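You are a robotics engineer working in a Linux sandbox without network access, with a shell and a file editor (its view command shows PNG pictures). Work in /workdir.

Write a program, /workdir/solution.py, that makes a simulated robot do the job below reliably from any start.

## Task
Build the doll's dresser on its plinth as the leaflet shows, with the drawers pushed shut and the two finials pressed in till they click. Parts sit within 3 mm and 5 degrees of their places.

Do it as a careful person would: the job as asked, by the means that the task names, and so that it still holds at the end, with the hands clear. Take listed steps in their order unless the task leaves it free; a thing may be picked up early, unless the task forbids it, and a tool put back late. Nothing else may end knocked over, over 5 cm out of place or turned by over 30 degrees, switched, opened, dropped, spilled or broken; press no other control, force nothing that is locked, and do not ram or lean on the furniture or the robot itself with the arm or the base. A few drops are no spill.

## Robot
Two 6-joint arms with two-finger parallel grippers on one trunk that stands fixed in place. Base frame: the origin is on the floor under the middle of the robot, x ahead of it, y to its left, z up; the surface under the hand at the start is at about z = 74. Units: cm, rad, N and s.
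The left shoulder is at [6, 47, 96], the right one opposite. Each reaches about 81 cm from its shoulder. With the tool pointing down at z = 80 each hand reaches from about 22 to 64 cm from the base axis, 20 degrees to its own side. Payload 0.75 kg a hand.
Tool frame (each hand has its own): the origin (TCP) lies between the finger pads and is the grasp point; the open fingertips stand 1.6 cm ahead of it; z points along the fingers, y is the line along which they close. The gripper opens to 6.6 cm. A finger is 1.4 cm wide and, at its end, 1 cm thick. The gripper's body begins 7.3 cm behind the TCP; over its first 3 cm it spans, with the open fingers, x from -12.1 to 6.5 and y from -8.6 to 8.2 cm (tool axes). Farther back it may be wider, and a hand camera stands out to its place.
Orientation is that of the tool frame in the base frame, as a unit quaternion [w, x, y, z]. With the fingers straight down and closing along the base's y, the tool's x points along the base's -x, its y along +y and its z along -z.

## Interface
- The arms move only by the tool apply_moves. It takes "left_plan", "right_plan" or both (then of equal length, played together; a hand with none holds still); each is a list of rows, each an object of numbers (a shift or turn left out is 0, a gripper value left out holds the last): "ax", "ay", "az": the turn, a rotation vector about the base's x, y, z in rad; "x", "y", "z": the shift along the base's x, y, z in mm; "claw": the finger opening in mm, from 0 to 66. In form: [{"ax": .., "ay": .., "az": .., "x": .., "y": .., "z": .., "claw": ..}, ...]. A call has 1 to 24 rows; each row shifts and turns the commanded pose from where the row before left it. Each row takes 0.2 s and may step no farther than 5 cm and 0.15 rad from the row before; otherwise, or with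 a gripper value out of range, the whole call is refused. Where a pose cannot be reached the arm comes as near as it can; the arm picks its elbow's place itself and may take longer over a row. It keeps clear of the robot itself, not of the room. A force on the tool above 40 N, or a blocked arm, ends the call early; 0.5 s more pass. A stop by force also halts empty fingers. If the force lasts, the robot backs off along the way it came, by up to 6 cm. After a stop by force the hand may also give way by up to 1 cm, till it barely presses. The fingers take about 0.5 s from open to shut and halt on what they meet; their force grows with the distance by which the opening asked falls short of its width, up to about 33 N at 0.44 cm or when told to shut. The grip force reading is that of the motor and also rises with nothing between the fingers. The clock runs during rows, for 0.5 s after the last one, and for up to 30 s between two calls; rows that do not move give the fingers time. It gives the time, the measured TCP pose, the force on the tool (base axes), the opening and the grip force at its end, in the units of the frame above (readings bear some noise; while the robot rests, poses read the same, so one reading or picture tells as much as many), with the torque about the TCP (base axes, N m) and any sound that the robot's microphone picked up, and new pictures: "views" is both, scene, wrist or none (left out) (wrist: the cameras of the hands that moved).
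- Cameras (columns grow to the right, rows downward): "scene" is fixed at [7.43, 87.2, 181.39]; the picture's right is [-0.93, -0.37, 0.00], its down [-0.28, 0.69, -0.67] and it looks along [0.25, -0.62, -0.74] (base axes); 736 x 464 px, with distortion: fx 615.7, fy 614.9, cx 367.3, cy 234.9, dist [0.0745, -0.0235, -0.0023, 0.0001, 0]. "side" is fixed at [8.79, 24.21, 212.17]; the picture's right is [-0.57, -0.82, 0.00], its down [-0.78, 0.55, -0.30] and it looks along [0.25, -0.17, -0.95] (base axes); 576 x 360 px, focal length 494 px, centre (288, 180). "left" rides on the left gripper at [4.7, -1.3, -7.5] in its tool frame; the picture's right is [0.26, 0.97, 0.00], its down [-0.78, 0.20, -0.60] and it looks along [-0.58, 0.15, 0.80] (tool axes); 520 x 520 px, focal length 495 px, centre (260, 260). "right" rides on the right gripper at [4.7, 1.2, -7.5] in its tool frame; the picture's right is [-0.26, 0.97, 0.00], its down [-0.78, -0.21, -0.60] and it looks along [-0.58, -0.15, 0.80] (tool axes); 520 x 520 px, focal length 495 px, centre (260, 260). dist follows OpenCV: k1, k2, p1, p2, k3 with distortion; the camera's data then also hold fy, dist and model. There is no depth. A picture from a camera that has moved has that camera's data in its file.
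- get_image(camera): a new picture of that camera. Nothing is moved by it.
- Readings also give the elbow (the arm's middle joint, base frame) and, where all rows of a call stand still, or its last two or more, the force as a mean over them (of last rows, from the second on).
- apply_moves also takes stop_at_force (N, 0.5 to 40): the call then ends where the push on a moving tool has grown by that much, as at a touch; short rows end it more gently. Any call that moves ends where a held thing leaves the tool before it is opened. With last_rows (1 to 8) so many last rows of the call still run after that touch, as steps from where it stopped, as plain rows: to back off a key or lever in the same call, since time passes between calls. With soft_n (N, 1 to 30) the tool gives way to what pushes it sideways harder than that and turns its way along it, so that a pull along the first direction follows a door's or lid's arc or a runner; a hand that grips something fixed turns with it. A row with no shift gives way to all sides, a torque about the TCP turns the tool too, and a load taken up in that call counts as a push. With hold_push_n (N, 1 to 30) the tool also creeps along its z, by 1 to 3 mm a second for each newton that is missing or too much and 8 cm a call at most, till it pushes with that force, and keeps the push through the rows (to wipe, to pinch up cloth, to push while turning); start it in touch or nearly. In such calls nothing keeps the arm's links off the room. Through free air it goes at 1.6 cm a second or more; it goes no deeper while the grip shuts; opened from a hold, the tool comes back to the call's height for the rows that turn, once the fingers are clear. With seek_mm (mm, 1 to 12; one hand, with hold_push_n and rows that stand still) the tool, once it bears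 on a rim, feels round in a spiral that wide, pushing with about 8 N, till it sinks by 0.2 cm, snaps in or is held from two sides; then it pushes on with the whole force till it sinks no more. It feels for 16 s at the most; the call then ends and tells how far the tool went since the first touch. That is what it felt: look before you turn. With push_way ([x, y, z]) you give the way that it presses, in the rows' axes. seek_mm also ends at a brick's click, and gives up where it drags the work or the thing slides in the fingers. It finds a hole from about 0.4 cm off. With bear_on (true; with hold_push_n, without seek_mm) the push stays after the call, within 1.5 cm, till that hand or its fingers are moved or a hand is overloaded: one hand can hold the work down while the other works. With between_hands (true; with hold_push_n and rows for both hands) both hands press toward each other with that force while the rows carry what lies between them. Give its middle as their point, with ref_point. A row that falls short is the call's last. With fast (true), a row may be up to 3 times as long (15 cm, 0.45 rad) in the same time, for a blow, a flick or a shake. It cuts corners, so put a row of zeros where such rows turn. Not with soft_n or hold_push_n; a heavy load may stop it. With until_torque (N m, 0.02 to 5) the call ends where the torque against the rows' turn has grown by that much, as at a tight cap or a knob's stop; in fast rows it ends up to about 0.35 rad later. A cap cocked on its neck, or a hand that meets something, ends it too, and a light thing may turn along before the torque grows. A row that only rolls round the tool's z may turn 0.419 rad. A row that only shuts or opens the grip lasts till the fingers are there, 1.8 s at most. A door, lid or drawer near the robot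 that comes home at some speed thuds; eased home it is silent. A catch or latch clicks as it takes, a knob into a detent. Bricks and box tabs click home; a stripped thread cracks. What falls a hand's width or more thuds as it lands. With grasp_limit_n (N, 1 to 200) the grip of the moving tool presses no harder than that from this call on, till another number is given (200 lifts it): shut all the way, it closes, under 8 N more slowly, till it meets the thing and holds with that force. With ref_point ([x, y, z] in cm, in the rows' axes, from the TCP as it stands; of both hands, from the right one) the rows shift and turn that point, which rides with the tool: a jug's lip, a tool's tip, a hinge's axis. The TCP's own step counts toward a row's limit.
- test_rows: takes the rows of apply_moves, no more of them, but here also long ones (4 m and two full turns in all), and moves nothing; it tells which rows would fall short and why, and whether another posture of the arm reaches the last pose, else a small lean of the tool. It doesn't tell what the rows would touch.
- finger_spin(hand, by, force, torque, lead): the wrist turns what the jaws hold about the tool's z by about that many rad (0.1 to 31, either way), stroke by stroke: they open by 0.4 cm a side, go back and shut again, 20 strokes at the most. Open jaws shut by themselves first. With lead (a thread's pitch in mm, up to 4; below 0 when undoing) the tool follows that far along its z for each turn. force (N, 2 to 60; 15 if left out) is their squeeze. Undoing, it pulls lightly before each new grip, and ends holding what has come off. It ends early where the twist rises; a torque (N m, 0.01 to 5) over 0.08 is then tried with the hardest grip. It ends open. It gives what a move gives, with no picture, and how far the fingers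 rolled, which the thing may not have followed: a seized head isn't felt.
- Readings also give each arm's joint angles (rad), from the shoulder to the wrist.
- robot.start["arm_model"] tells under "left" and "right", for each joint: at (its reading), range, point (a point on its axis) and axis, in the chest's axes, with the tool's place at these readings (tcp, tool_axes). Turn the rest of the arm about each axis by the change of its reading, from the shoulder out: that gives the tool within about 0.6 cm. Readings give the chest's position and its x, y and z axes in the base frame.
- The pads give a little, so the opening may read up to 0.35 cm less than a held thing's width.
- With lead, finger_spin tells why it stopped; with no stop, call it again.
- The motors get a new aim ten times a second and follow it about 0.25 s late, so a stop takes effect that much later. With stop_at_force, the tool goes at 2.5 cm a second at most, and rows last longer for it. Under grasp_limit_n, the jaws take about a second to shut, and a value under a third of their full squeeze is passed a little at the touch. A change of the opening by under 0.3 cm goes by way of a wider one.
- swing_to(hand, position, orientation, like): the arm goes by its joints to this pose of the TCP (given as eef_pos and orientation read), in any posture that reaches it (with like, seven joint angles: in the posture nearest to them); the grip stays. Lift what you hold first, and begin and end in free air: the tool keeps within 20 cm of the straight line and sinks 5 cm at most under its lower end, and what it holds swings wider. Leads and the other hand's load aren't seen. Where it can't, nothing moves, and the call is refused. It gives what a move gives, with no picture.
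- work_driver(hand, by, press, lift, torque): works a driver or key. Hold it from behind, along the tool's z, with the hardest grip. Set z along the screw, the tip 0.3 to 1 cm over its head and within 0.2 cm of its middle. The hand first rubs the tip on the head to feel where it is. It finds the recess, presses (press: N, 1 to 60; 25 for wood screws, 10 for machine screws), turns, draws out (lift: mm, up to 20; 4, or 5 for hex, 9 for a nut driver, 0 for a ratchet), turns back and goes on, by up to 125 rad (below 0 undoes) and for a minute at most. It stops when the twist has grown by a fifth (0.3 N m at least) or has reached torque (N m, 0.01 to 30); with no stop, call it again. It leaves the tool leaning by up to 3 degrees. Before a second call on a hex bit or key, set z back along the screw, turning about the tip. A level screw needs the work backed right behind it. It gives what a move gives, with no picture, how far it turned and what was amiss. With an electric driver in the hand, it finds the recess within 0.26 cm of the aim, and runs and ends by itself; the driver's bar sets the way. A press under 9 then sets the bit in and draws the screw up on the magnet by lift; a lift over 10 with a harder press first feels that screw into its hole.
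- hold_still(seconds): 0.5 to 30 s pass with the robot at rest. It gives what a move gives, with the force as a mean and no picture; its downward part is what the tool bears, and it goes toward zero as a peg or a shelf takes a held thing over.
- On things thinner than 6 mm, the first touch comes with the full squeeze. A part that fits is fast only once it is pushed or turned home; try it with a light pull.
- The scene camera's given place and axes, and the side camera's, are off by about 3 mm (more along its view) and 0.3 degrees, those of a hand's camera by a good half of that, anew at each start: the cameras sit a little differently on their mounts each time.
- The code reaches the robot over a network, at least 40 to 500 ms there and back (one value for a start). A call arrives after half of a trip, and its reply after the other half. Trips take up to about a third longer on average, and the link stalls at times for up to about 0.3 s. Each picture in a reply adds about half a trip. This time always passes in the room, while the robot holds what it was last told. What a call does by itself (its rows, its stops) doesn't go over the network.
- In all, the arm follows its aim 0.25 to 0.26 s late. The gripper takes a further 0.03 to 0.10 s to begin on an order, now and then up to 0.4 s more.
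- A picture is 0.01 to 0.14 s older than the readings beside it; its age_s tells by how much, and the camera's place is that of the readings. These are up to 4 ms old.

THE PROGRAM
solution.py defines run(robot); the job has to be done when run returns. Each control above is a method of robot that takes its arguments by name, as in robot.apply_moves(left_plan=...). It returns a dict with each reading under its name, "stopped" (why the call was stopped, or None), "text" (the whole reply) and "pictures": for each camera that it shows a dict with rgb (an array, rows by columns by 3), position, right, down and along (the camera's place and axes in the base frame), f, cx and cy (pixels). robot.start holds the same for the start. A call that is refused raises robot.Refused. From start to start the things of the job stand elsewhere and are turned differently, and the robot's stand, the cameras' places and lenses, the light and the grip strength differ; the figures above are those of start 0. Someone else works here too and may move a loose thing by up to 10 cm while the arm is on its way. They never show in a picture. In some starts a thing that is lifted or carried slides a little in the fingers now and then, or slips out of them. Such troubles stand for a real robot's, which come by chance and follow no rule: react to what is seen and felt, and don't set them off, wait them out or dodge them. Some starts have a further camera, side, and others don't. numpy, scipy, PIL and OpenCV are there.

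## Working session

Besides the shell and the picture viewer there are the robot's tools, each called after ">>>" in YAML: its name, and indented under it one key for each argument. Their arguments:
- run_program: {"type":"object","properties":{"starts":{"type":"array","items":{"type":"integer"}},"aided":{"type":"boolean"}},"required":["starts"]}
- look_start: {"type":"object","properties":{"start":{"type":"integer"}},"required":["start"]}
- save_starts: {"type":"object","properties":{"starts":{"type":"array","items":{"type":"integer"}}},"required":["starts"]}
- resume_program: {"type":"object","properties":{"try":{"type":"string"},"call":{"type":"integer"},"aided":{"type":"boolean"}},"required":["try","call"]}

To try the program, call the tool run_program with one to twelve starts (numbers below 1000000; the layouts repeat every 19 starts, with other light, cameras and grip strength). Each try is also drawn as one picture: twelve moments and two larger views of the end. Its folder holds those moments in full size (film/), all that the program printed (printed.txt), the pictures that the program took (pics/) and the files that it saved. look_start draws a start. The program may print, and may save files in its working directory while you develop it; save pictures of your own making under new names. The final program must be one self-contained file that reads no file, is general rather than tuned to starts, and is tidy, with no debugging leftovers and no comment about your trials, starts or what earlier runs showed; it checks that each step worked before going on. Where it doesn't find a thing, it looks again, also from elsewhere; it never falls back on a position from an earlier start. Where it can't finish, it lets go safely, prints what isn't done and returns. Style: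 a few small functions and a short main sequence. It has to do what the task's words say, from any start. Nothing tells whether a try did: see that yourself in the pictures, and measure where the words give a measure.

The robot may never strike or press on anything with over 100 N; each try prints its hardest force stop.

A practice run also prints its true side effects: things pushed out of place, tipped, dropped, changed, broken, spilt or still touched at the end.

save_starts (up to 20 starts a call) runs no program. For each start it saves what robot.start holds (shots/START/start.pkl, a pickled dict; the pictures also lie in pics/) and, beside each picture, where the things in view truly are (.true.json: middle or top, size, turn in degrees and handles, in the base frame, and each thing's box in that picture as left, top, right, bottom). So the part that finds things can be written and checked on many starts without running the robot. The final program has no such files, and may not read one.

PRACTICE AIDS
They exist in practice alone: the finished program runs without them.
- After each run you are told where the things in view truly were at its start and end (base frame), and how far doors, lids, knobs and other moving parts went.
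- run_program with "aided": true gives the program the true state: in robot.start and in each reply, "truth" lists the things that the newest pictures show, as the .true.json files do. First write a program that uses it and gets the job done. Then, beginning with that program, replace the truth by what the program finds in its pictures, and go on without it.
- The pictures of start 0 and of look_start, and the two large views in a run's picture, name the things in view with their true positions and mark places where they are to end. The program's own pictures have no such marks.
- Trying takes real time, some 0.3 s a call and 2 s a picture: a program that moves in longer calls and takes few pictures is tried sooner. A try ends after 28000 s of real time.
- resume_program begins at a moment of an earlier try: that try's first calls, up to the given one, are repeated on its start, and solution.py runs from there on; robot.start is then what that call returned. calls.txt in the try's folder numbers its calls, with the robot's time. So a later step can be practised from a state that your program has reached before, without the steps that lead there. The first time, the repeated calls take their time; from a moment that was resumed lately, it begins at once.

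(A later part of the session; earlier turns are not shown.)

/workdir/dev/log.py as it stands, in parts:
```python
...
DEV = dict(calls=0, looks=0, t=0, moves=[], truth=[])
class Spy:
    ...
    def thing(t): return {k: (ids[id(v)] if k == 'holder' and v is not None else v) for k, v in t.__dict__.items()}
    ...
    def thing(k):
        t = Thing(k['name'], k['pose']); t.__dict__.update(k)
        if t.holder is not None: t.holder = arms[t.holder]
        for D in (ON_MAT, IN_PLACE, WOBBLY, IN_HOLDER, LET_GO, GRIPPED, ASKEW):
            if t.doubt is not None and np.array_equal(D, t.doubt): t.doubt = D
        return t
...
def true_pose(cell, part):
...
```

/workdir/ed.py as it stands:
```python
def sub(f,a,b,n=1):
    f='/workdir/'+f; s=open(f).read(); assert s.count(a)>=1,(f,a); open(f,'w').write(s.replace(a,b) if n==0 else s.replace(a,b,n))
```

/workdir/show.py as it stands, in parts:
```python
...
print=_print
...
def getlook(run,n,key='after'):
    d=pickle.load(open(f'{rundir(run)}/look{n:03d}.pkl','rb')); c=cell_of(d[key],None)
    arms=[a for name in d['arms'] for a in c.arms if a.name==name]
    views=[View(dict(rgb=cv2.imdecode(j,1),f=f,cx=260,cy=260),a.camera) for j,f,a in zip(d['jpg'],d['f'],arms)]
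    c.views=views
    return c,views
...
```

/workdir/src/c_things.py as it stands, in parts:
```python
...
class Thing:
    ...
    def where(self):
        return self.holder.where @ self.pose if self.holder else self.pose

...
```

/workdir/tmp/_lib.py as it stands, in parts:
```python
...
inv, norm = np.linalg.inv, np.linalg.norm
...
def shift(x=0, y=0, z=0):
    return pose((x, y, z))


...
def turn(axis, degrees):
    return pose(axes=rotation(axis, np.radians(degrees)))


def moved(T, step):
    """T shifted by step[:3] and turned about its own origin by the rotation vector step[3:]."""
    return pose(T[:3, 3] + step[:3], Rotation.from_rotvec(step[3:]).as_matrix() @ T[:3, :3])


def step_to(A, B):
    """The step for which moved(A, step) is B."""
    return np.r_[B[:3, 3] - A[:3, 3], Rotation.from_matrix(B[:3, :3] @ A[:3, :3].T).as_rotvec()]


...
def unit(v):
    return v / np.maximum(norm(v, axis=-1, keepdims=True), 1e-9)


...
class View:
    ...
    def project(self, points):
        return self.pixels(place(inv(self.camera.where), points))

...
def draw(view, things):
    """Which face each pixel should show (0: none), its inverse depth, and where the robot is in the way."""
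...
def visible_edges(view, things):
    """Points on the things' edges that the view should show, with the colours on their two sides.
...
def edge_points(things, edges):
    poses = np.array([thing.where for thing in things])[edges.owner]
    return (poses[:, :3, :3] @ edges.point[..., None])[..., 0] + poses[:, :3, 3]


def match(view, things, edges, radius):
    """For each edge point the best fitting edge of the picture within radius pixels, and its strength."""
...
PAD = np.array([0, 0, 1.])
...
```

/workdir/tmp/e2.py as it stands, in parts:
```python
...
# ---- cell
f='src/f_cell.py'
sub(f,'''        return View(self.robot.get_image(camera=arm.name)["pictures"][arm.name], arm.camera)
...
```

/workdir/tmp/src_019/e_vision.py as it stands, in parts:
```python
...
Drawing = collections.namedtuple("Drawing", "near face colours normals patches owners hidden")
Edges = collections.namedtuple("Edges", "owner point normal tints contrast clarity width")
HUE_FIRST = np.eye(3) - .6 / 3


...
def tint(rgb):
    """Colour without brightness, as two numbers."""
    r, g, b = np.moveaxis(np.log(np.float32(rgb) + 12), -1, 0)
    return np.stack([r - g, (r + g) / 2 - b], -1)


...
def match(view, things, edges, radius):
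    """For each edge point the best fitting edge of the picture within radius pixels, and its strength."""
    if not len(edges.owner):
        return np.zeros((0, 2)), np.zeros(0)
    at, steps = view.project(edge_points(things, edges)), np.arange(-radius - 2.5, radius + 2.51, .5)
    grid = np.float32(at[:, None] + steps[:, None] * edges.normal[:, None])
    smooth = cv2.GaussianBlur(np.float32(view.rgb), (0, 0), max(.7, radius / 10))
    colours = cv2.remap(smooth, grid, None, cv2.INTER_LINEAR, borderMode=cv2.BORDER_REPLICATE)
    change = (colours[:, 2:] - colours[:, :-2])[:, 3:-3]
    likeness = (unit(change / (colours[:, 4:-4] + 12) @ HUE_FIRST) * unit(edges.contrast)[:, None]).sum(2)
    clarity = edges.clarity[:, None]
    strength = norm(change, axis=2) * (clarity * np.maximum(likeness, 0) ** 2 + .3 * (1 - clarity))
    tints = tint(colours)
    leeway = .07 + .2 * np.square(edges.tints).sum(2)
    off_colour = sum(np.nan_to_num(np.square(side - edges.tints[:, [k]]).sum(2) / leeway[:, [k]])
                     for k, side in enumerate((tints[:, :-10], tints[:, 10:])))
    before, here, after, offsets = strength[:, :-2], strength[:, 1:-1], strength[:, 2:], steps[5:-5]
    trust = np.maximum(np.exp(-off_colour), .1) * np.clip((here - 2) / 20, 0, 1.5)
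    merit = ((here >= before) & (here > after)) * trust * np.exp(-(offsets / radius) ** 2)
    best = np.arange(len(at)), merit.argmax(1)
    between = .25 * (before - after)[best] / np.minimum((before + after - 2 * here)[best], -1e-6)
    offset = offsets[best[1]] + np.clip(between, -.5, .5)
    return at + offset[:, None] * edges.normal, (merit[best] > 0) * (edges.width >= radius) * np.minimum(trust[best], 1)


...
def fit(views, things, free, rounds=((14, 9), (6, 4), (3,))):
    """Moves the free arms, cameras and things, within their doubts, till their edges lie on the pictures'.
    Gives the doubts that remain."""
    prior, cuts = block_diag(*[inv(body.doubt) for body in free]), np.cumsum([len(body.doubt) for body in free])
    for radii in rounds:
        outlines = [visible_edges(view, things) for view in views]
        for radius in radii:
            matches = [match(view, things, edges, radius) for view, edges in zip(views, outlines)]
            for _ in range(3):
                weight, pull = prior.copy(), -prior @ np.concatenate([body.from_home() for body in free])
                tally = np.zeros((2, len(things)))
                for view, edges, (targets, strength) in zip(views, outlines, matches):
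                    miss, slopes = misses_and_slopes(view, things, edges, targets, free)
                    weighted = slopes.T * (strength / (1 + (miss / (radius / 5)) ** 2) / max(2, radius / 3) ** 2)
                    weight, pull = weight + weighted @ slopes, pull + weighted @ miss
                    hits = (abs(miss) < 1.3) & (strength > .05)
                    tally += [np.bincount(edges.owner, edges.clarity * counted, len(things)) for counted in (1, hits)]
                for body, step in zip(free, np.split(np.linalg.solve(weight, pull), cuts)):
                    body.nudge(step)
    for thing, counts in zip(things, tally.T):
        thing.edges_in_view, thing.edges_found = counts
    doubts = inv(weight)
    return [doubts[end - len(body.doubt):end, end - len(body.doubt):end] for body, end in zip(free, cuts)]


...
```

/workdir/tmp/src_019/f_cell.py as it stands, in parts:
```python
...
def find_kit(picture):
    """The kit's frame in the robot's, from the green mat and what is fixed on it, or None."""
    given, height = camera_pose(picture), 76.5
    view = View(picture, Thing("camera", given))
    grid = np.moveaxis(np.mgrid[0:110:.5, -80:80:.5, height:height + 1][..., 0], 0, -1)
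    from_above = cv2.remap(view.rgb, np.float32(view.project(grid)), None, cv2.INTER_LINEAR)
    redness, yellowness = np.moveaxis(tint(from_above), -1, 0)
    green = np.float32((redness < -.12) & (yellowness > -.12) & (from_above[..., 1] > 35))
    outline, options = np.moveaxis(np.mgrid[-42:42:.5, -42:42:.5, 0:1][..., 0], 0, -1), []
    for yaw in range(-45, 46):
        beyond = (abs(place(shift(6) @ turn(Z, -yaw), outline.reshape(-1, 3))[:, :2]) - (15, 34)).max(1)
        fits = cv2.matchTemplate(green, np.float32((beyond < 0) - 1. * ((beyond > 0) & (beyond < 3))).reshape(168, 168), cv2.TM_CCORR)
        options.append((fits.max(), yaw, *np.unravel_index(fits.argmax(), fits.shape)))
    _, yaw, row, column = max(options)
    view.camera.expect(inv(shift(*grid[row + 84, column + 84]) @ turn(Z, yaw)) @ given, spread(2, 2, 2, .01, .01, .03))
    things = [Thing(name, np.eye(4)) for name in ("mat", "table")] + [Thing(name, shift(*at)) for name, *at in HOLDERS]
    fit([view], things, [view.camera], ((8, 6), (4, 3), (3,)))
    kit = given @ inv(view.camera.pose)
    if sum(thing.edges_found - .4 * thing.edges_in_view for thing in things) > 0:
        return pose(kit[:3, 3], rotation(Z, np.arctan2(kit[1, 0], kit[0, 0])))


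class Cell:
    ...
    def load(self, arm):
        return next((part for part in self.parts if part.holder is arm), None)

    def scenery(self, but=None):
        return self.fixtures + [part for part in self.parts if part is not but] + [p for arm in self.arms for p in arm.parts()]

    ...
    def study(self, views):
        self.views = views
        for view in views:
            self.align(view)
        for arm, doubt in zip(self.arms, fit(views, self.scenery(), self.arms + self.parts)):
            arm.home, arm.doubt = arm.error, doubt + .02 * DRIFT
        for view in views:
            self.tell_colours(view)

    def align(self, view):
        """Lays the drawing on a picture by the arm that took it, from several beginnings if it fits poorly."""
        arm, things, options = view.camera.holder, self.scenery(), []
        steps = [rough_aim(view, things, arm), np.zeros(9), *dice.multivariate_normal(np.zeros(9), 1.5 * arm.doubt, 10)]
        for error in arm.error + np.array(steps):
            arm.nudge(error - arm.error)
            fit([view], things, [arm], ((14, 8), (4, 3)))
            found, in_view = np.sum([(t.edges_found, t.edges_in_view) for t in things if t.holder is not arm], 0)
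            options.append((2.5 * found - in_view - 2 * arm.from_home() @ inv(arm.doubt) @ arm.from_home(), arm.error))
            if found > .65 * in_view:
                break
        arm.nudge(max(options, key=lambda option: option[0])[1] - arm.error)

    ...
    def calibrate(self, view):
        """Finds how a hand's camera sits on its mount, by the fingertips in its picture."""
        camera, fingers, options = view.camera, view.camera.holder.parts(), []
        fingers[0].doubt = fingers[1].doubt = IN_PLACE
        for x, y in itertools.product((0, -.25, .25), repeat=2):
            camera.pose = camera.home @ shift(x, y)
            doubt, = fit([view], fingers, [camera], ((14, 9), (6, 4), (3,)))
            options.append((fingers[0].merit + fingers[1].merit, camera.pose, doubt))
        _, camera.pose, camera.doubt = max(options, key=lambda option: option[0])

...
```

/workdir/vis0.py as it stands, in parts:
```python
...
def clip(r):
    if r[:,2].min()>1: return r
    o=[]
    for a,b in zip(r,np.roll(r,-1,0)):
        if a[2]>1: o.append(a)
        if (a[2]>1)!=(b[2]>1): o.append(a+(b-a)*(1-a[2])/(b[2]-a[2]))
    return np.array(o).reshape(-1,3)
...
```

```bash
cd /workdir && cat src/j_main.py dev/log.py dev/few.py dev/short.py resume.py show.py f.sh
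```

```text
# ---------------------------------------------------------------- the job

ATTEMPTS, ROUNDS = 8, 60


def loose(cell, name):
    return [part for part in cell.parts if part.name == name and part.goal is None]


def choose(cell, step):
    """The best plan for one of the loose parts of the step's kind, or else for a thing in its way."""
    parts = cell.held or loose(cell, step.name)
    if not parts:
        raise Mishap(f"no {step.name} is to be seen")
    for askew in (False, True):
        options = [plan(cell, part, step, askew) if part.name == step.name else plan_aside(cell, part) for part in parts]
        best = min(options, key=lambda option: option.cost)
        if not np.isfinite(best.cost) and not askew and (hindrance := in_the_way(cell, parts, step)):
            best = plan_aside(cell, parts[0] if cell.held else hindrance)
        if np.isfinite(best.cost):
            return best
    raise Mishap(f"the {step.name} cannot be brought to its place as it lies")


def clear_lane(cell, step):
    """Lays aside what lies on the mat where the fingers need room to lead a part in."""
    lane = place(step.goal, step.spot) - np.outer(range(6), step.way)
    for part in [part for part in cell.parts if part.doubt is ON_MAT and room(lane[None], 3.6, [part]) < 0]:
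        aside = plan_aside(cell, part)
        if np.isfinite(aside.cost):
            pick_up(cell, part, aside.leg, way_up(part))
            lay_down(cell, part, aside.then)


def bring(cell, step):
    """Takes a loose part of the step's kind to its place, regripping it on the way as needed."""
    if not cell.held:
        survey(cell)
        clear_lane(cell, step)
    for _ in range(12):
        if not cell.held:
            survey(cell)
        _, part, leg, then = choose(cell, step)
        if not part.holder:
            pick_up(cell, part, leg, way_out(part, step))
            continue
        hold(part, leg)
        if then is None:
            fit_in(cell, part, step)
            return part
        (hand_over if isinstance(then, Leg) else lay_down)(cell, part, then)
    raise Mishap(f"the {step.name} gets no nearer")


def seat(cell, part, step):
    """Looks whether a part that was let go in its joints is home, and pushes it there if it isn't."""
    for attempt in range(6):
        part.home = shift(*-step.way * short_of_goal(part, step)) @ step.goal
        part.doubt = WOBBLY + spread(*.25 * step.way, 0, 0, 0)
        part.pose = part.home if part.name == "finial" else part.pose
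        check(cell, *cell.arms)
        if not part.clearly_seen:
            view_dresser(cell)
            if not found_in_joints(cell, part, step):
                part.expect(part.pose, ASKEW)
                cell.seek([] if refind(cell, part, []) else [part])
        if part not in cell.parts or not in_line(cell, part, step):
            raise Mishap(f"the {part.name} is not in its joints")
        home = max(still_to_go(cell, part, step), short_of_goal(part, step)) < .15
        if part.clicked or home and (part.name != "finial" or attempt > 3):
            part.home = part.goal = step.goal
            part.doubt = WOBBLY
            return
        part.home = part.pose
        press(cell, part, step, step.force + attempt * max(step.force / 2, .4))
    raise Mishap(f"the {part.name} does not go home")


def inspect(cell):
    """Looks the dresser over; a part that has come out of its place counts as loose again."""
    view_dresser(cell)
    built = [(step, cell.built(step)) for step in STEPS if cell.built(step)]
    for step, part in built:
        if found_in_joints(cell, part, step) and short_of_goal(part, step) > .2:
            part.expect(part.pose, LET_GO)
            part.goal, part.clicked = None, False
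    cell.seek([part for _, part in built if part.missed])


def put_aside(cell, part):
    aside = plan_aside(cell, part)
    if not np.isfinite(aside.cost):
        raise Mishap(f"there is no room to lay the {part.name} down")
    lay_down(cell, part, aside.then, look=False)


def make_sure_of(cell, part, step):
    """Leaves a held part in its joints, or draws it clear and looks at it; if that fails, it is laid down."""
    arm = part.holder
    if part.name == step.name and (arm.clicked or in_line(cell, part, step)):
        let_go(part)
        return
    if norm(part.where[:3, 3] - step.goal[:3, 3]) < step.gates[0] + 1:
        berth = way_out(part, step)
        arm.slide(shift(*-berth.way * berth.length) @ arm.where)
    for from_nearby in (False, True):
        if from_nearby:
            go_watched(cell, arm, [arm.where], part.where[:3, 3])
        with contextlib.suppress(Mishap):
            check_hold(cell, part)
            return
    put_aside(cell, part)


def recover(cell, step):
    """Gets the hands clear of what they touch after a mishap, and makes sure of what they hold."""
    cell.parts = [part for part in cell.parts if not (part.holder and part.holder.opening < EMPTY)]
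    for arm in [arm for arm in cell.arms if not cell.load(arm)]:
        with contextlib.suppress(Mishap):
            if room_for_arm(arm, arm.angles[None], arm.opening, cell.obstacles() + cell.held) < .8:
                back_off(arm, arm.opening)
            if cell.setbacks > 1:
                travel(cell, arm, RESTING)
    for part in cell.held:
        make_sure_of(cell, part, step)


def advance(cell):
    """Does the first step of the leaflet that is still open."""
    if cell.setbacks:
        recover(cell, cell.open_steps[0])
    if any(part.missed and part.goal is not None for part in cell.parts):
        inspect(cell)
    step = cell.open_steps[0]
    started = [part for part in loose(cell, step.name) if not part.holder and in_line(cell, part, step)]
    seat(cell, started[0] if started else bring(cell, step), step)


def set_up(robot):
    """Finds the kit by the first camera that shows it, or gives None."""
    cameras = [name for name in ("scene", "side", "left", "right") if name in robot.start["pictures"]]
    for name in 2 * cameras:
        kit = find_kit(robot.get_image(camera=name)["pictures"][name])
        if kit is not None:
            return Cell(robot, kit)


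def stand_clear(cell):
    """Lays down what is still held, and takes both hands away."""
    for _ in range(3):
        with contextlib.suppress(Mishap, cell.robot.Refused):
            if cell.open_steps:
                recover(cell, cell.open_steps[0])
            for part in cell.held:
                put_aside(cell, part)
            for arm in cell.arms:
                travel(cell, arm, RESTING)
            return


def build(cell):
    for _ in range(ROUNDS):
        try:
            if cell.open_steps:
                advance(cell)
            if not cell.open_steps:
                inspect(cell)
            cell.setbacks = 0
        except (Mishap, cell.robot.Refused) as trouble:
            print(f"Trying again: {trouble}.")
            cell.setbacks += 1
        if cell.setbacks == ATTEMPTS or not (cell.setbacks or cell.open_steps):
            return


def run(robot):
    cell = set_up(robot)
    if cell is None:
        print("Nothing is done: the kit is not to be seen.")
        return
    build(cell)
    stand_clear(cell)
    left = ", ".join(step.name for step in cell.open_steps)
    print(f"Not done: {left}." if left else "The dresser is built.")
import pickle, time, traceback, zlib, base64
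np.set_printoptions(linewidth=220, suppress=True, precision=2)
DEV = dict(calls=0, looks=0, t=0, moves=[], truth=[])


class Spy:
    def __init__(self, robot):
        self.r, self.start, self.Refused = robot, robot.start, robot.Refused

    def __getattr__(self, name):
        if name.startswith('__') or name == 'r': raise AttributeError(name)
        def call(**k):
            reply = getattr(self.r, name)(**k)
            DEV['calls'] += 1
            DEV['t'] = reply.get('t', DEV['t'])
            if reply.get('truth'): DEV['truth'] = reply['truth']
            DEV['reply'] = reply
            if True:
                extra = [l for l in reply['text'].splitlines() if (name != 'get_image' or 'heard' in l) and not l.startswith(('left_', 'right_', 'chest', 't:', 'stops so far')) and 'joints allow' not in l]
                if extra or reply['stopped']: say('   !!', name, reply['stopped'], extra, {k: v for k, v in reply.items() if 'force' in k or 'sound' in k} if reply['stopped'] else '')
            return reply
        return call


LOG = []


def say(*a):
    line = ' '.join(map(str, (f"[{DEV['calls']} {DEV['t']:.0f}s]", *a)))
    LOG.append(line)
    with open('log.txt', 'a') as f: f.write(line + '\n')


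_print = print
def print(*a, **k):
    say('PRINT', *a)
    DEV.setdefault('printed', []).append(' '.join(map(str, a)))


def fmt(v):
    v = np.asarray(v)
    return ' '.join(f'{x * 10:+.1f}' for x in v[:3]) + ('|' + ' '.join(f'{np.degrees(x):+.1f}' for x in v[3:]) if len(v) > 3 else '')


def state_of(cell):
    robot = cell.robot
    cell.robot = None
    for a in cell.arms: a.robot = None
    ids = {id(b): i for i, b in enumerate(cell.arms)}
    def thing(t): return {k: (ids[id(v)] if k == 'holder' and v is not None else v) for k, v in t.__dict__.items()}
    out = {k: ([thing(t) for t in v] if k in ('parts', 'fixtures', 'keep_off') else v) for k, v in cell.__dict__.items() if k not in ('arms', 'views')}
    out['arms'] = [{k: (thing(v) if k == 'camera' else v) for k, v in a.__dict__.items() if k != 'other'} for a in cell.arms]
    out = pickle.dumps(out)
    cell.robot = robot
    for a in cell.arms: a.robot = robot
    return out


def cell_of(data, robot):
    d = pickle.loads(data)
    cell = Cell.__new__(Cell)
    arms = [Arm.__new__(Arm) for _ in range(2)]
    def thing(k):
        t = Thing(k['name'], k['pose']); t.__dict__.update(k)
        if t.holder is not None: t.holder = arms[t.holder]
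        for D in (ON_MAT, IN_PLACE, WOBBLY, IN_HOLDER, LET_GO, GRIPPED, ASKEW):
            if t.doubt is not None and np.array_equal(D, t.doubt): t.doubt = D
        return t
    for a, k in zip(arms, d['arms']):
        a.__dict__.update(k); a.camera = thing(k['camera']); a.robot = robot
    cell.__dict__.update({k: ([thing(t) for t in v] if k in ('parts', 'fixtures', 'keep_off') else v) for k, v in d.items()})
    arms[0].other, arms[1].other = arms[::-1]
    cell.arms, cell.robot, cell.setbacks, cell.views = arms, robot, d.get('setbacks', 0), []
    return cell


def true_pose(cell, part):
    names = {'worktop': 'dresser worktop', 'red drawer': 'red doll drawer', 'blue drawer': 'blue doll drawer'}
    c = [t for t in DEV['truth'] if t['name'] == names.get(part.name, part.name)]
    if not c: return ''
    kit = cell.arms[0].kit[:3, 3]
    o = np.array([54 + 5 * round((kit[0] - 54) / 5), 7.5 + 5 * round((kit[1] - 7.5) / 5), 76.5])
    t = min(c, key=lambda t: norm(np.array(t['centre']) - o - part.where[:3, 3]))
    return f" true-est {fmt(np.array(t['centre']) - o - part.where[:3, 3])} yaw {t['yaw'] + 90:.0f} tilt {t['tilt']}"


_look, _photo, _send, _follow = Cell.look, Cell.photo, Arm.send, Arm.follow


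def look(cell, *arms):
    before, tools, poses = state_of(cell), [a.where for a in arms], {id(p): p.pose for p in cell.parts}
    t0 = time.process_time()
    _look(cell, *arms)
    views = cell.views
    DEV['looks'] += 1
    pickle.dump(dict(truth=DEV['truth'], calls=DEV['calls'], before=before, after=state_of(cell), arms=[a.name for a in arms], f=[v.f for v in views],
                     jpg=[cv2.imencode('.jpg', v.rgb, [cv2.IMWRITE_JPEG_QUALITY, 95, cv2.IMWRITE_JPEG_SAMPLING_FACTOR, cv2.IMWRITE_JPEG_SAMPLING_FACTOR_444])[1] for v in views]), open(f"look{DEV['looks']:03d}.pkl", 'wb'))
    everything = cell.parts + cell.fixtures
    say(f" look{DEV['looks']}", *[f'{a.name[0]} {fmt(step_to(T, a.where))}' for a, T in zip(arms, tools)],
        f"all {sum(p.edges_found for p in everything):.0f}/{sum(p.edges_in_view for p in everything):.0f}",
        *[f'MISSED {p.name} {p.edges_found:.0f}/{p.edges_in_view:.0f}' for p in cell.parts if p.missed])
    p = DEV.get('part')
    if p in cell.parts:
        step = DEV.get('step')
        togo = f" togo {still_to_go(cell, p, step):.2f} off {fmt(step_to(step.goal, p.where))}" if step and mates(cell, step) and norm(p.where[:3, 3] - step.goal[:3, 3]) < step.gates[0] + 2 else f" at {p.where[:3, 3]} {np.degrees(step_to(np.eye(4), p.where)[3:]).round(1)}"
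        say(f"     {p.name} {p.edges_found:.0f}/{p.edges_in_view:.0f}{togo} changed {fmt(step_to(poses[id(p)], p.pose))}" + true_pose(cell, p))
        for m in cell.parts:
            if m.goal is not None and norm(m.from_home() * (1, 1, 1, 6, 6, 6)) > .17: say(f"        mate {m.name} {m.goal[:3, 3]} {m.edges_found:.0f}/{m.edges_in_view:.0f} off {fmt(m.from_home())}" + true_pose(cell, m))
    DEV['moves'].append(('look', [(a.name, a.reading, a.error, a.doubt) for a in arms]))


def follow(arm, path, force=None, opening=None, **k):
    start, trim = arm.angles, arm.trim
    _follow(arm, path, force, opening, **k)
    reply = DEV['reply']
    DEV['moves'].append(('move', arm.name, start, np.array(path), arm.order, arm.reading, arm.error, force, trim, DEV.get('phase'), reply[arm.name + '_ft_force']))
    if DEV.get('loud', 1) and DEV.get('phase') != 'travel':
        say(f"       {arm.name[0]} move {fmt(step_to(arm.tool(start), arm.tool(path[-1]))[:3])} miss {fmt(step_to(arm.tool(path[-1]), arm.where))} F {reply[arm.name + '_ft_force']} open {arm.opening}/{reply[arm.name + '_grip_force']}", '' if force is None or not force.any() else f'push {norm(force)}')
    return reply


Cell.look, Arm.follow = look, follow


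def traced(name, show=lambda *a, **k: ''):
    inner = globals()[name]
    def outer(*a, **k):
        phase, DEV['phase'] = DEV.get('phase'), name
        for x in a:
            if isinstance(x, Thing): DEV['part'] = x
        if show: say(name, show(*a, **k))
        try:
            return inner(*a, **k)
        except Mishap as e:
            say('   MISHAP in', name, e)
            raise
        finally:
            DEV['phase'] = phase
    globals()[name] = outer


def leg_text(leg):
    return f"{leg.arm.name} w{leg.width} at {place(leg.tool, PAD).round(1)} z{leg.tool[:3, 2].round(2)} cam{leg.tool[:3, 0].round(1)}"


traced('travel', None)
traced('take', lambda c, p, l, *_: f'{p.name} at {p.where[:3, 3]} {leg_text(l)}')
traced('fit_in', lambda c, p, s: f'{p.name} to {s.goal[:3, 3]}')
traced('hand_over')
traced('lay_down', lambda c, p, b, **k: f'{b.pose[:3, 3]} {b.pose[:3, :3].round(1).tolist()}')
traced('let_go')
traced('pass_gate', lambda c, p, s, g: f'{g}')
traced('put_aside')
traced('look_down_on', lambda c, x, y: f'{x} {y}')
traced('press', lambda c, p, s, f: f'{p.name} {f}')
traced('seat')
traced('recover')
traced('inspect')
traced('view_dresser')
traced('stand_clear')
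_advance, _refind, _search = advance, refind, Cell.search


def advance(cell):
    step = cell.open_steps[0]
    index = [s is step for s in STEPS].index(True)
    if index != DEV.get('index'):
        pickle.dump(dict(state=state_of(cell), calls=DEV['calls'], index=index), open(f'state{index:02d}.pkl', 'wb'))
        say(f'=== STEP {index} {step.name}')
    DEV['step'], DEV['index'] = step, index
    try:
        return _advance(cell)
    finally:
        pickle.dump(DEV['moves'], open('moves.pkl', 'wb'))


def refind(cell, part, guesses):
    before = part.pose, part.edges_found, part.edges_in_view
    seen = _refind(cell, part, guesses)
    if part.pose is not before[0]: say(f'     REFOUND {part.name} {before[1]:.0f}/{before[2]:.0f} -> {part.edges_found:.0f}/{part.edges_in_view:.0f} by {fmt(step_to(before[0], part.pose))}' + true_pose(cell, part))
    return seen


def search(cell, view):
    lost, old = cell.lost, list(cell.parts)
    _search(cell, view)
    if lost: say('     search', lost, '->', [f'{p.name} {p.where[:3, 3]} {np.degrees(step_to(np.eye(4), p.where)[3:]).round()}{true_pose(cell, p)}' for p in cell.parts if p not in old])


Cell.search = search
_run = run


def run(robot):
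    t0 = time.time()
    try:
        globals().get('dev_run', _run)(Spy(robot))
    except Exception:
        print(traceback.format_exc()[-900:])
    pickle.dump(DEV['moves'], open('moves.pkl', 'wb'))
    say('real', round(time.time() - t0), 'cpu', round(time.process_time()))
    _print(LOG[-1], 'step', DEV.get('index'), '|', ' | '.join(DEV.get('printed', []))[-500:])
ATTEMPTS = 4
STEPS[:] = STEPS[:1]
"""resume.py RUN:INDEX [RUN:INDEX ...] [steps=a,b,c] : builds a solution that goes on from saved states"""
import sys,glob,pickle,base64,zlib,os
states={}; steps=None; extra=[]
for a in sys.argv[1:]:
    if a.startswith('steps='): steps=eval(a[6:]+','); continue
    if a.endswith('.py'): extra.append(a); continue
    r,i=a.split(':'); d=sorted(glob.glob(f'runs/{r}*'))[0]
    st=pickle.load(open(f'{d}/state{int(i):02d}.pkl','rb'))
    print(os.path.basename(d),'call',st['calls'])
    states[a]=(st['calls'],st['index'],base64.b64encode(zlib.compress(st['state'])).decode())
open('dev/x.py','w').write(f'''STATES = {states!r}
def dev_run(robot):
    options = [(cell_of(zlib.decompress(base64.b64decode(data)), robot), calls, index) for calls, index, data in STATES.values()]
    cell, DEV['calls'], index = min(options, key=lambda o: sum(norm(a.reading - np.delete(robot.start[a.name + '_joint angles'], 2)) for a in o[0].arms))
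    if 'dev_go' in globals(): return dev_go(cell, index)
    if {steps!r}: STEPS[:] = STEPS[:index] + [STEPS[k] for k in {steps!r}]
    build(cell)
    stand_clear(cell)
    print('left', [step.name for step in cell.open_steps])
''')
os.system('python3 build.py dev/log.py dev/x.py '+' '.join(extra))
"""show.py RUN n1 n2 ... : overlays of looks (after fit); -b before; -r raw"""
from lib import *
import glob
exec(open('/workdir/dev/log.py').read().split('_look, _photo')[0])
print=_print
def rundir(r): return sorted(glob.glob(f'/workdir/runs/{r}*'))[0]
def getlook(run,n,key='after'):
    d=pickle.load(open(f'{rundir(run)}/look{n:03d}.pkl','rb')); c=cell_of(d[key],None)
    arms=[a for name in d['arms'] for a in c.arms if a.name==name]
    views=[View(dict(rgb=cv2.imdecode(j,1),f=f,cx=260,cy=260),a.camera) for j,f,a in zip(d['jpg'],d['f'],arms)]
    c.views=views
    return c,views
def getstate(run,i): return cell_of(pickle.load(open(f'{rundir(run)}/state{i:02d}.pkl','rb'))['state'],None)
if __name__=='__main__':
    a=sys.argv[2:]; ns=[int(x) for x in a if x[0]!='-']; ims=[];lab=[]; k=2 if '-2' in a else 1
    for n in ns:
        c,views=getlook(sys.argv[1],n,'before' if '-b' in a else 'after')
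        for v in views:
            ims.append(np.rot90(up(v.rgb,k),2) if '-r' in a else overlay(v,c.scenery(),k)); lab.append(f'{n}{v.camera.holder.name[0]}')
    sheet('a',ims,min(len(ims),3 if k==1 else 2),lab)
#!/bin/bash
# f.sh RUN fromcall tocall [width] : compact log between calls
awk -v a=$2 -v b=$3 '{n=substr($1,2)+0} n>=a&&n<=b' runs/$1*/log.txt | grep -v "joints allow" | sed -E 's/ +/ /g; s/changed [^t]*//; s/plate shelf/ps/g; s/rack side/rs/g; s/drawer shelf/ds/g; s/cupboard side/cs/g; s/^\[([0-9]+) [0-9]+s\]/\1/; s/true-est/T/; s/ F \[.*open/ o/; s/; the commanded.*//' | cut -c1-${4:-130}
```

```bash
cd /workdir && for d in runs/019_*; do echo $d $(tail -1 $d/log.txt); done; cat tmp/t75.py; echo ----; cat tmp/t52.py; echo ----; cat tmp/t70.py; echo ---; cat tmp/ml.py; cat lib.py
```

```text
runs/019_start38 [596 1593s] real 2659 cpu 299
runs/019_start39 [639 1626s] real 2586 cpu 229
runs/019_start40 [714 1664s] real 2836 cpu 273
runs/019_start41 [799 2363s] real 4319 cpu 1079
runs/019_start42 [480 1252s] real 1912 cpu 169
runs/019_start43 [701 1723s] real 2953 cpu 263
runs/019_start44 [291 682s] real 1218 cpu 125
runs/019_start45 [687 1527s] real 2553 cpu 233
runs/019_start47 [451 1205s] real 2003 cpu 369
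runs/019_start53 [951 2703s] real 4268 cpu 594
runs/019_start55 [584 1391s] real 2241 cpu 244
runs/019_start56 [714 1749s] real 3164 cpu 437
import sys; sys.path.insert(0,'/workdir')
from show import *
run,n=sys.argv[1].split(':'); c,views=getlook(run,int(n),'before'); c.study(views)
print([(p.name,round(p.edges_found),round(p.edges_in_view)) for p in c.parts])
th=c.scenery(); ims=[]
for v in views:
    e=visible_edges(v,th); t,w=match(v,th,e,3); at=v.project(edge_points(th,e)); m=((t-at)*e.normal).sum(1)
    for i,p in enumerate(th):
        if p.name==sys.argv[2] and p.goal is not None:
            k=e.owner==i
            key=[(round(a[0],1),round(a[2],1)) for a in e.point[k]]
            for kk in sorted(set(key)):
                s=np.array([x==kk for x in key])
                if s.sum()>8: print(v.camera.holder.name,p.where[2,3].round(1),kk,s.sum(),'miss',np.median(m[k][s]).round(2),'w',np.median(w[k][s]).round(2),'clar',e.clarity[k][s].mean().round(2),'hit',((abs(m[k][s])<1.3)&(w[k][s]>.05)).mean().round(2))
    o=overlay(v,th,4,False); x,y=(v.project(np.array([.8,0,15.5]))*4).astype(int); ims.append(np.rot90(o[max(y-400,0):y+400,max(x-500,0):x+500],2))
sheet('a',ims[-1:],1,['a'])
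----
"""t52.py RUNGLOB stride: re-study looks; compare per-view hit ratios and the pose changes with the logged result"""
import os,sys; os.environ['OMP_NUM_THREADS']='1'; os.environ['OPENBLAS_NUM_THREADS']='1'; sys.path.insert(0,'/workdir')
from show import *
cv2.setNumThreads(1)
def score(c,v):
    th=c.scenery(); e=visible_edges(v,th); t,w=match(v,th,e,3); m=((t-v.project(edge_points(th,e)))*e.normal).sum(1)
    return (e.clarity*((abs(m)<1.3)&(w>.05))).sum(),e.clarity.sum()
def fix(c):
    for p in c.parts:
        if p.name=='finial' and not p.holder and abs(p.home[0,3]-4.45)<.1: p.expect(shift(6,-30.8,1.8),IN_HOLDER)
def one(f):
    run=f.split('/')[-2]; n=int(f[-7:-4]); c0,v0=getlook(run,n); c,v=getlook(run,n,'before'); fix(c); fix(c0); t=time.time(); c.study(v); t=time.time()-t
    return [(run[-2:],n,a.camera.holder.name[0],*score(c0,a),*score(c,b),norm(step_to(a.camera.holder.where,b.camera.holder.where)[:3]),t) for a,b in zip(v0,v)]
if __name__=='__main__':
    fs=sorted(glob.glob(f'/workdir/runs/{sys.argv[1]}*/look*.pkl'))[::int(sys.argv[2])]
    with multiprocessing.Pool(2) as P: R=[r for o in P.map(one,fs,4) for r in o]
    A=np.array([r[3:] for r in R]); print(len(R),'time',A[:,-1].mean(),A[:,-1].max(),'old',np.histogram(A[:,0]/(A[:,1]+1e-6),np.arange(0,1.01,.1))[0],'new',np.histogram(A[:,2]/(A[:,3]+1e-6),np.arange(0,1.01,.1))[0])
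    for r in R:
        if r[7]>.2 or abs(r[3]/(r[4]+1)-r[5]/(r[6]+1))>.1: print(r[0],r[1],r[2],f'{r[3]:.0f}/{r[4]:.0f} -> {r[5]:.0f}/{r[6]:.0f} moved {r[7]:.2f}')
----
import sys; sys.path.insert(0,'/workdir')
from show import *
import show
run,n=sys.argv[1].split(':')
c,views=getlook(run,int(n),'before')
v=views[0]; arm=v.camera.holder; things=c.scenery(); T0=arm.where
steps=[rough_aim(v,things,arm),np.zeros(9),*dice.multivariate_normal(np.zeros(9),1.5*arm.doubt,10)]
print('sd',np.sqrt(np.diag(arm.twists()@arm.doubt@arm.twists().T)))
for error in arm.error+np.array(steps):
    arm.nudge(error-arm.error); s=fmt(step_to(T0,arm.where))
    fit([v],things,[arm],((14,8),(4,3)))
    found,in_view=np.sum([(t.edges_found,t.edges_in_view) for t in things if t.holder is not arm],0)
    print(s,'->',fmt(step_to(T0,arm.where)),round(found),round(in_view),round(arm.from_home()@inv(arm.doubt)@arm.from_home(),1))
---
"""ml.py [-r|-2|-b] run:look[l|r] ..."""
import sys,re; sys.path.insert(0,'/workdir')
from show import *
ims=[];lab=[]; k=2 if '-2' in sys.argv else 1
for a in [x for x in sys.argv[1:] if x[0]!='-']:
    run,n=a.split(':'); which=n.lstrip('0123456789'); n=int(n.rstrip('lr'))
    c,views=getlook(run,n,'before' if '-b' in sys.argv or '-s' in sys.argv else 'after')
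    if '-s' in sys.argv: c.study(views)
    for v in views:
        if which and v.camera.holder.name[0]!=which: continue
        ims.append(np.rot90(up(v.rgb,k),2) if '-r' in sys.argv else overlay(v,c.scenery(),k)); lab.append(f'{run[-2:]}:{n}{v.camera.holder.name[0]}')
sheet('a',ims,min(len(ims),3 if k==1 else 2),lab)
import build as _b
open('/workdir/tmp/_lib.py','w').write(_b.source())
exec(compile(_b.source(),'/workdir/tmp/_lib.py','exec'))
from tools import load,truth,save,sheet,hcat,up
import pickle,time,sys
np.set_printoptions(linewidth=200,suppress=True,precision=2)
OFF={0:(0,0),8:(0,0),11:(0,0),1:(-5,0),3:(0,5),15:(0,5),17:(0,5),4:(-5,10),6:(5,10),7:(0,-5),16:(0,-5),18:(5,0)}
def origin(s):
    o=OFF.get(s%19,(-5,-5)); return np.array([54+o[0],7.5+o[1],76.5])
class Fake:
    class Refused(Exception): pass
    def __init__(s,start): s.start=start
def overlay(view,things,k=2,rot=True):
    e=visible_edges(view,things); t,w=match(view,things,e,3); at=view.project(edge_points(things,e))
    im=cv2.resize(view.rgb,None,fx=k,fy=k,interpolation=cv2.INTER_CUBIC)
    for u,o,w in zip(at,norm(t-at,axis=1),w):
        cv2.circle(im,tuple(np.round(((u+.5)*k-.5)*8).astype(int).tolist()),8 if k>1 else 5,(0,255,255) if o<1 and w>.05 else (255,0,255),-1,cv2.LINE_AA,3)
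    h=cv2.resize(draw(view,things).hidden.astype(np.uint8),None,fx=k,fy=k,interpolation=cv2.INTER_NEAREST)
    cv2.drawContours(im,cv2.findContours(h,cv2.RETR_LIST,cv2.CHAIN_APPROX_NONE)[0],-1,(255,128,0),1)
    return np.rot90(im,2) if rot else im
```

```bash
cd /workdir && cp -r src tmp/src_019b && cat > tmp/e1.py <<'EOF'
from ed import sub
sub('src/e_vision.py','''Edges = collections.namedtuple("Edges", "owner point normal tints contrast clarity width")
''','''Edges = collections.namedtuple("Edges", "owner point normal tints contrast clarity width")
Fit = collections.namedtuple("Fit", "doubts edges_in_view edges_found")
''')
sub('src/e_vision.py','''    """Moves the free arms, cameras and things, within their doubts, till their edges lie on the pictures'.
    Gives the doubts that remain."""''','''    """Moves the free arms, cameras and things, within their doubts, till their edges lie on the pictures'.
    Gives the doubts that remain and counts the edges that took part."""''')
sub('src/e_vision.py','''                    hits = (abs(miss) < 1.3) & (strength > .05)
                    tally += [np.bincount(edges.owner, edges.clarity * counted, len(things)) for counted in (1, hits)]
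''','''                    hits, worth = (abs(miss) < 1.3) & (strength > .05), edges.clarity * slopes.any(1)
                    tally += [np.bincount(edges.owner, worth * counted, len(things)) for counted in (1, hits)]
''')
sub('src/e_vision.py','''        thing.edges_in_view, thing.edges_found = counts
    doubts = inv(weight)
    return [doubts[end - len(body.doubt):end, end - len(body.doubt):end] for body, end in zip(free, cuts)]
''','''        if thing in free:
            thing.edges_in_view, thing.edges_found = counts
    doubts, spans = inv(weight), np.split(np.arange(len(weight)), cuts[:-1])
    return Fit([doubts[np.ix_(span, span)] for span in spans], *tally.sum(1))
''')
sub('src/f_cell.py','''    fit([view], things, [view.camera], ((8, 6), (4, 3), (3,)))
    kit = given @ inv(view.camera.pose)
    if sum(thing.edges_found - .4 * thing.edges_in_view for thing in things) > 0:
''','''    _, in_view, found = fit([view], things, [view.camera], ((8, 6), (4, 3), (3,)))
    kit = given @ inv(view.camera.pose)
    if found > .4 * in_view:
''')
sub('src/f_cell.py','''        self.views = views
        for view in views:
            self.align(view)
        for arm, doubt in zip(self.arms, fit(views, self.scenery(), self.arms + self.parts)):
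''','''        self.views, loaded_last = views, sorted(views, key=lambda view: bool(self.load(view.camera.holder)))
        for count, view in enumerate(loaded_last):
            self.align(view, loaded_last[:count] if self.load(view.camera.holder) else [])
        for arm, doubt in zip(self.arms, fit(views, self.scenery(), self.arms + self.parts).doubts):
''')
sub('src/f_cell.py','''    def align(self, view):
        """Lays the drawing on a picture by the arm that took it, from several beginnings if it fits poorly."""
''','''    def align(self, view, onlookers):
        """Lays the drawing on a picture by the arm that took it, and on those that show what this arm holds;
        from several beginnings if it fits poorly."""
''')
sub('src/f_cell.py','''            fit([view], things, [arm], ((14, 8), (4, 3)))
            found, in_view = np.sum([(t.edges_found, t.edges_in_view) for t in things if t.holder is not arm], 0)
''','''            _, in_view, found = fit([view, *onlookers], things, [arm], ((14, 8), (4, 3)))
''')
sub('src/f_cell.py','''            doubt, = fit([view], fingers, [camera], ((14, 9), (6, 4), (3,)))
            options.append((fingers[0].merit + fingers[1].merit, camera.pose, doubt))
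''','''            doubts, in_view, found = fit([view], fingers, [camera])
            options.append((3 * found - in_view, camera.pose, doubts[0]))
''')
EOF
PYTHONPATH=. python3 tmp/e1.py && python3 tmp/t75.py 019_start53:118 "plate shelf"
```

```text
[('plinth', 121, 135), ('drawer shelf', 125, 137), ('worktop', 395, 396), ('back panel', 10, 10), ('cornice', 50, 111), ('cupboard side', 66, 72), ('cupboard side', 70, 72), ('cupboard side', 51, 54), ('rack side', 51, 77), ('rack side', 57, 74), ('plate shelf', 178, 201), ('plate shelf', 104, 176), ('finial', 8, 9), ('finial', 12, 14), ('red drawer', 57, 66), ('blue drawer', 62, 67), ('blue drawer', 70, 77), ('red drawer', 52, 57)]
left 12.1 (np.float64(-1.2), np.float64(-0.3)) 45 miss 0.98 w 0.21 clar 0.82 hit 0.87
left 12.1 (np.float64(-1.2), np.float64(0.3)) 93 miss 0.01 w 0.45 clar 0.59 hit 1.0
left 14.9 (np.float64(-1.2), np.float64(-0.3)) 50 miss 0.43 w 0.08 clar 0.75 hit 0.5
left 14.9 (np.float64(-1.2), np.float64(0.3)) 87 miss 0.01 w 0.26 clar 0.53 hit 0.89
right 12.1 (np.float64(-1.2), np.float64(-0.3)) 45 miss 1.15 w 0.2 clar 0.82 hit 0.67
right 12.1 (np.float64(-1.2), np.float64(0.3)) 95 miss -0.01 w 0.36 clar 0.6 hit 0.98
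right 14.9 (np.float64(-1.2), np.float64(-0.3)) 46 miss 0.49 w 0.05 clar 0.77 hit 0.26
right 14.9 (np.float64(-1.2), np.float64(0.3)) 88 miss 0.0 w 0.17 clar 0.52 hit 0.94
```

View /workdir/tmp/a.png

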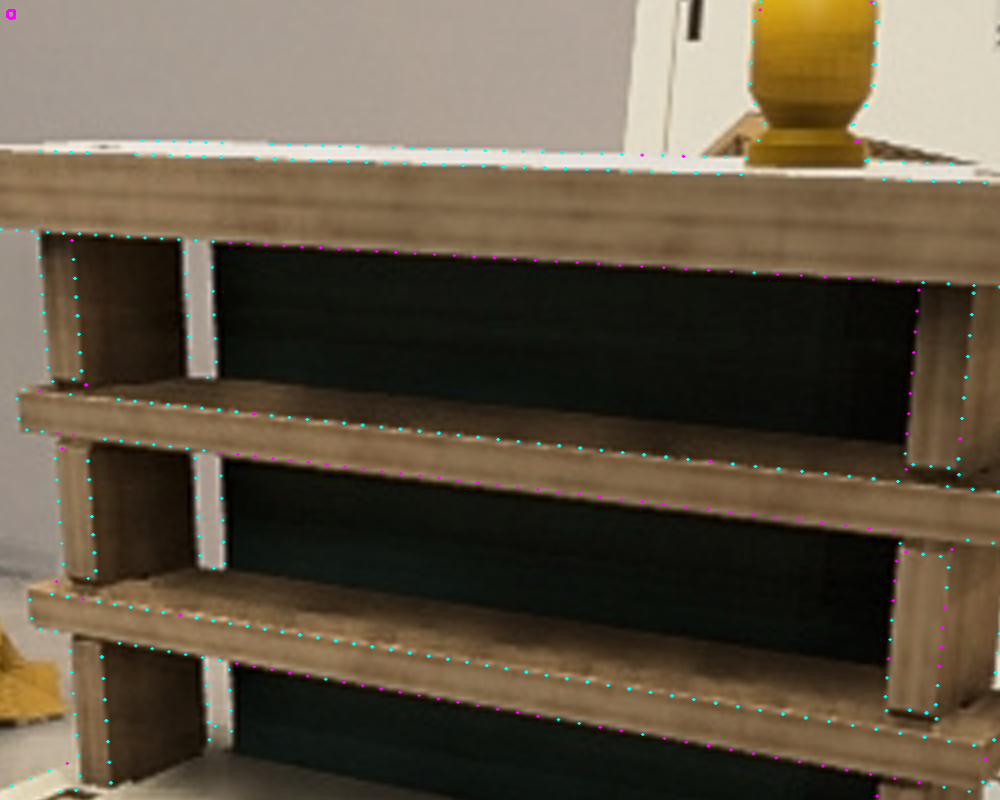

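```bash
cd /workdir && cat > tmp/e2.py <<'EOF'
from ed import sub
sub('src/e_vision.py','''    clarity = edges.clarity[:, None]
    strength = norm(change, axis=2) * (clarity * np.maximum(likeness, 0) ** 2 + .3 * (1 - clarity))
    tints = tint(colours)
    leeway = .07 + .2 * np.square(edges.tints).sum(2)
    off_colour = sum(np.nan_to_num(np.square(side - edges.tints[:, [k]]).sum(2) / leeway[:, [k]])
                     for k, side in enumerate((tints[:, :-10], tints[:, 10:])))
''','''    tints, lit, clarity = tint(colours), np.clip((colours.mean(2) - 15) / 30, 0, 1), edges.clarity[:, None]
    likeness += (likeness > 0) * (1 - likeness) * .6 * (1 - np.minimum(lit[:, :-8], lit[:, 8:]))
    strength = norm(change, axis=2) * (clarity * np.maximum(likeness, 0) ** 2 + .3 * (1 - clarity))
    leeway = .07 + .2 * np.square(edges.tints).sum(2)
    off_colour = sum(lit[side] * np.nan_to_num(np.square(tints[side] - edges.tints[:, [k]]).sum(2) / leeway[:, [k]])
                     for k, side in enumerate((np.s_[:, :-10], np.s_[:, 10:])))
''')
EOF
PYTHONPATH=. python3 tmp/e2.py && python3 tmp/t75.py 019_start53:118 "plate shelf"; python3 tmp/ml.py -s 019_start55:18 019_start55:21 019_start41:33
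```

```text
[('plinth', 117, 131), ('drawer shelf', 136, 149), ('worktop', 392, 393), ('back panel', 10, 10), ('cornice', 104, 113), ('cupboard side', 64, 70), ('cupboard side', 72, 74), ('cupboard side', 49, 51), ('rack side', 66, 75), ('rack side', 70, 74), ('plate shelf', 197, 204), ('plate shelf', 178, 193), ('finial', 8, 9), ('finial', 12, 13), ('red drawer', 62, 72), ('blue drawer', 64, 70), ('blue drawer', 68, 77), ('red drawer', 43, 49)]
left 12.1 (np.float64(-1.2), np.float64(-0.3)) 45 miss -0.07 w 0.95 clar 0.82 hit 0.96
left 12.1 (np.float64(-1.2), np.float64(0.3)) 92 miss 0.0 w 0.46 clar 0.59 hit 1.0
left 14.9 (np.float64(-1.2), np.float64(-0.3)) 48 miss 0.11 w 1.0 clar 0.77 hit 0.94
left 14.9 (np.float64(-1.2), np.float64(0.3)) 86 miss -0.0 w 0.25 clar 0.6 hit 1.0
right 12.1 (np.float64(-1.2), np.float64(-0.3)) 45 miss -0.02 w 1.0 clar 0.82 hit 0.96
right 12.1 (np.float64(-1.2), np.float64(0.3)) 95 miss -0.01 w 0.35 clar 0.6 hit 0.98
right 14.9 (np.float64(-1.2), np.float64(-0.3)) 48 miss 0.11 w 1.0 clar 0.77 hit 0.92
right 14.9 (np.float64(-1.2), np.float64(0.3)) 90 miss -0.44 w 0.17 clar 0.59 hit 0.91
```

View /workdir/tmp/a.png

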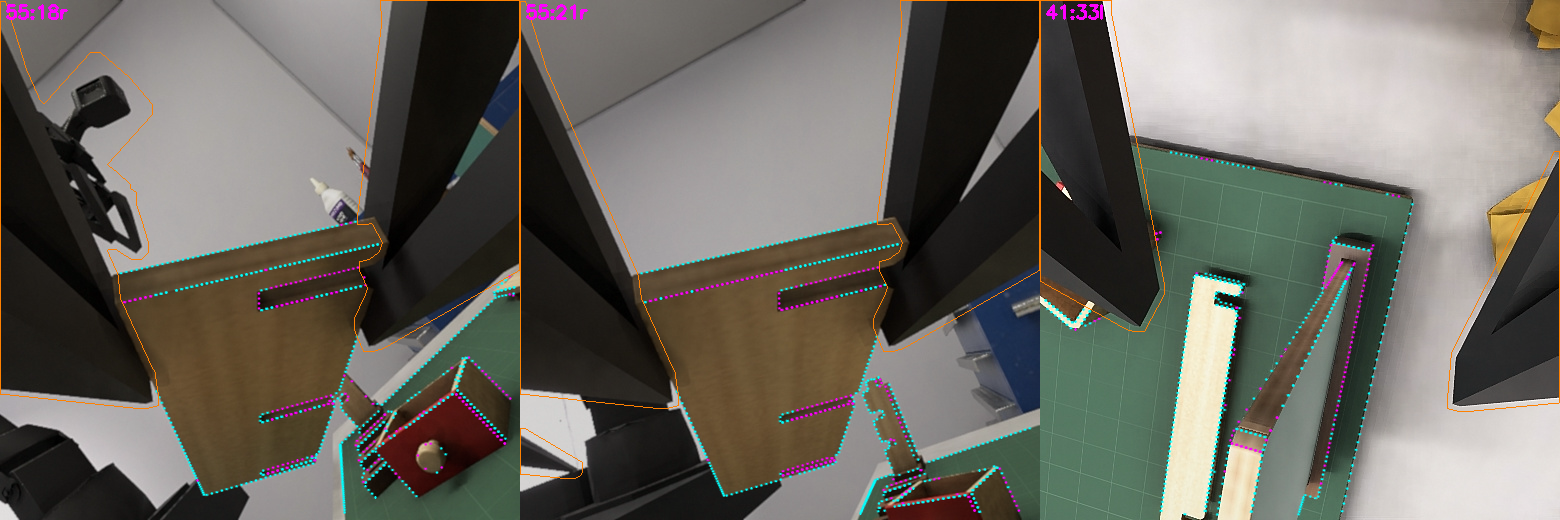

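```bash
cd /workdir && cat > tmp/t76.py <<'EOF'
"""edge class statistics at true and at wrong poses"""
import os,sys; os.environ['OMP_NUM_THREADS']='1'; os.environ['OPENBLAS_NUM_THREADS']='1'; sys.path.insert(0,'/workdir')
from show import *
import show, multiprocessing
cv2.setNumThreads(1)
def feats(views,th,i):
    out=[]
    for v in views:
        e=visible_edges(v,th); t,w=match(v,th,e,3); at=v.project(edge_points(th,e)); m=((t-at)*e.normal).sum(1); k=e.owner==i
        D=draw(v,th); far=np.round(at[k]+2.7*e.normal[k]).astype(int); inn=np.round(at[k]-2.5*e.normal[k]).astype(int)
        beyond=D.face[far[:,1],far[:,0]]; own=D.face[inn[:,1],inn[:,0]]
        rays=unit(np.c_[(at[k]-v.centre)/v.f,np.ones(k.sum())])
        out.append(np.c_[abs(m[k]),w[k],e.clarity[k],beyond==0,D.owners[beyond]==i,np.isnan(e.tints[k][:,:,0]),(D.normals[own]*rays).sum(1),(D.normals[beyond]*rays).sum(1),norm(e.contrast[k],axis=1),D.hidden[far[:,1],far[:,0]]])
    return np.vstack(out)
def one(f):
    run=f.split('/')[-2]; n=int(f[-7:-4]); c,views=getlook(run,n); d=pickle.load(open(f,'rb')); rng=np.random.default_rng(n)
    if not d['truth']: return []
    c.parts=[p for p in c.parts if p.name!='finial']
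    fit(views,c.scenery(),c.arms+c.parts,((4,3),))
    DEV['truth']=d['truth']; R=[]
    c1,_=getlook(run,n); 
    cand=[p for p in c.parts if p.edges_in_view>12 and (p.holder or rng.random()<.15 or (p.goal is None and min(norm(p.where[:3,3]-v.camera.holder.where[:3,3]) for v in views)<9))]
    for p in cand:
        s=true_pose(c,p)
        if not s: continue
        off=norm(np.array(s.split()[1:4],float)); 
        if off>(15 if p.holder else 2.5): continue
        th=c.scenery(); i=th.index(p); good=feats(views,th,i)
        old=p.pose,p.home
        if p.holder: T=shift(*PAD)@turn(Y,rng.choice([-1,1])*rng.uniform(15,50))@shift(*-PAD)@p.pose
        else: a=rng.uniform(0,7); T=moved(p.pose,np.r_[np.cos(a),np.sin(a),0,0,0,rng.normal(0,.1)]*np.r_[[rng.uniform(2,8)]*3,1,1,1])
        p.pose=p.home=T; fit(views,th,[p]); bad=feats(views,th,i); back=norm(step_to(old[0],p.pose)*(1,1,1,4,4,4)); p.pose,p.home=old
        R.append((run[-2:],n,p.name,bool(p.holder),off,p.enough_edges,good,bad if back>.8 else None))
    return R
if __name__=='__main__':
    fs=sorted(glob.glob(f'/workdir/runs/{sys.argv[1]}*/look*.pkl'))[::int(sys.argv[2])]
    print(len(fs))
    with multiprocessing.Pool(2) as P: R=[r for o in P.map(one,fs,4) for r in o]
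    pickle.dump(R,open('/workdir/tmp/t76.pkl','wb')); print(len(R))
EOF
time python3 tmp/t76.py 019 2
```

```text
712
1326
real	6m3.375s
user	11m17.702s
sys	0m41.489s
```

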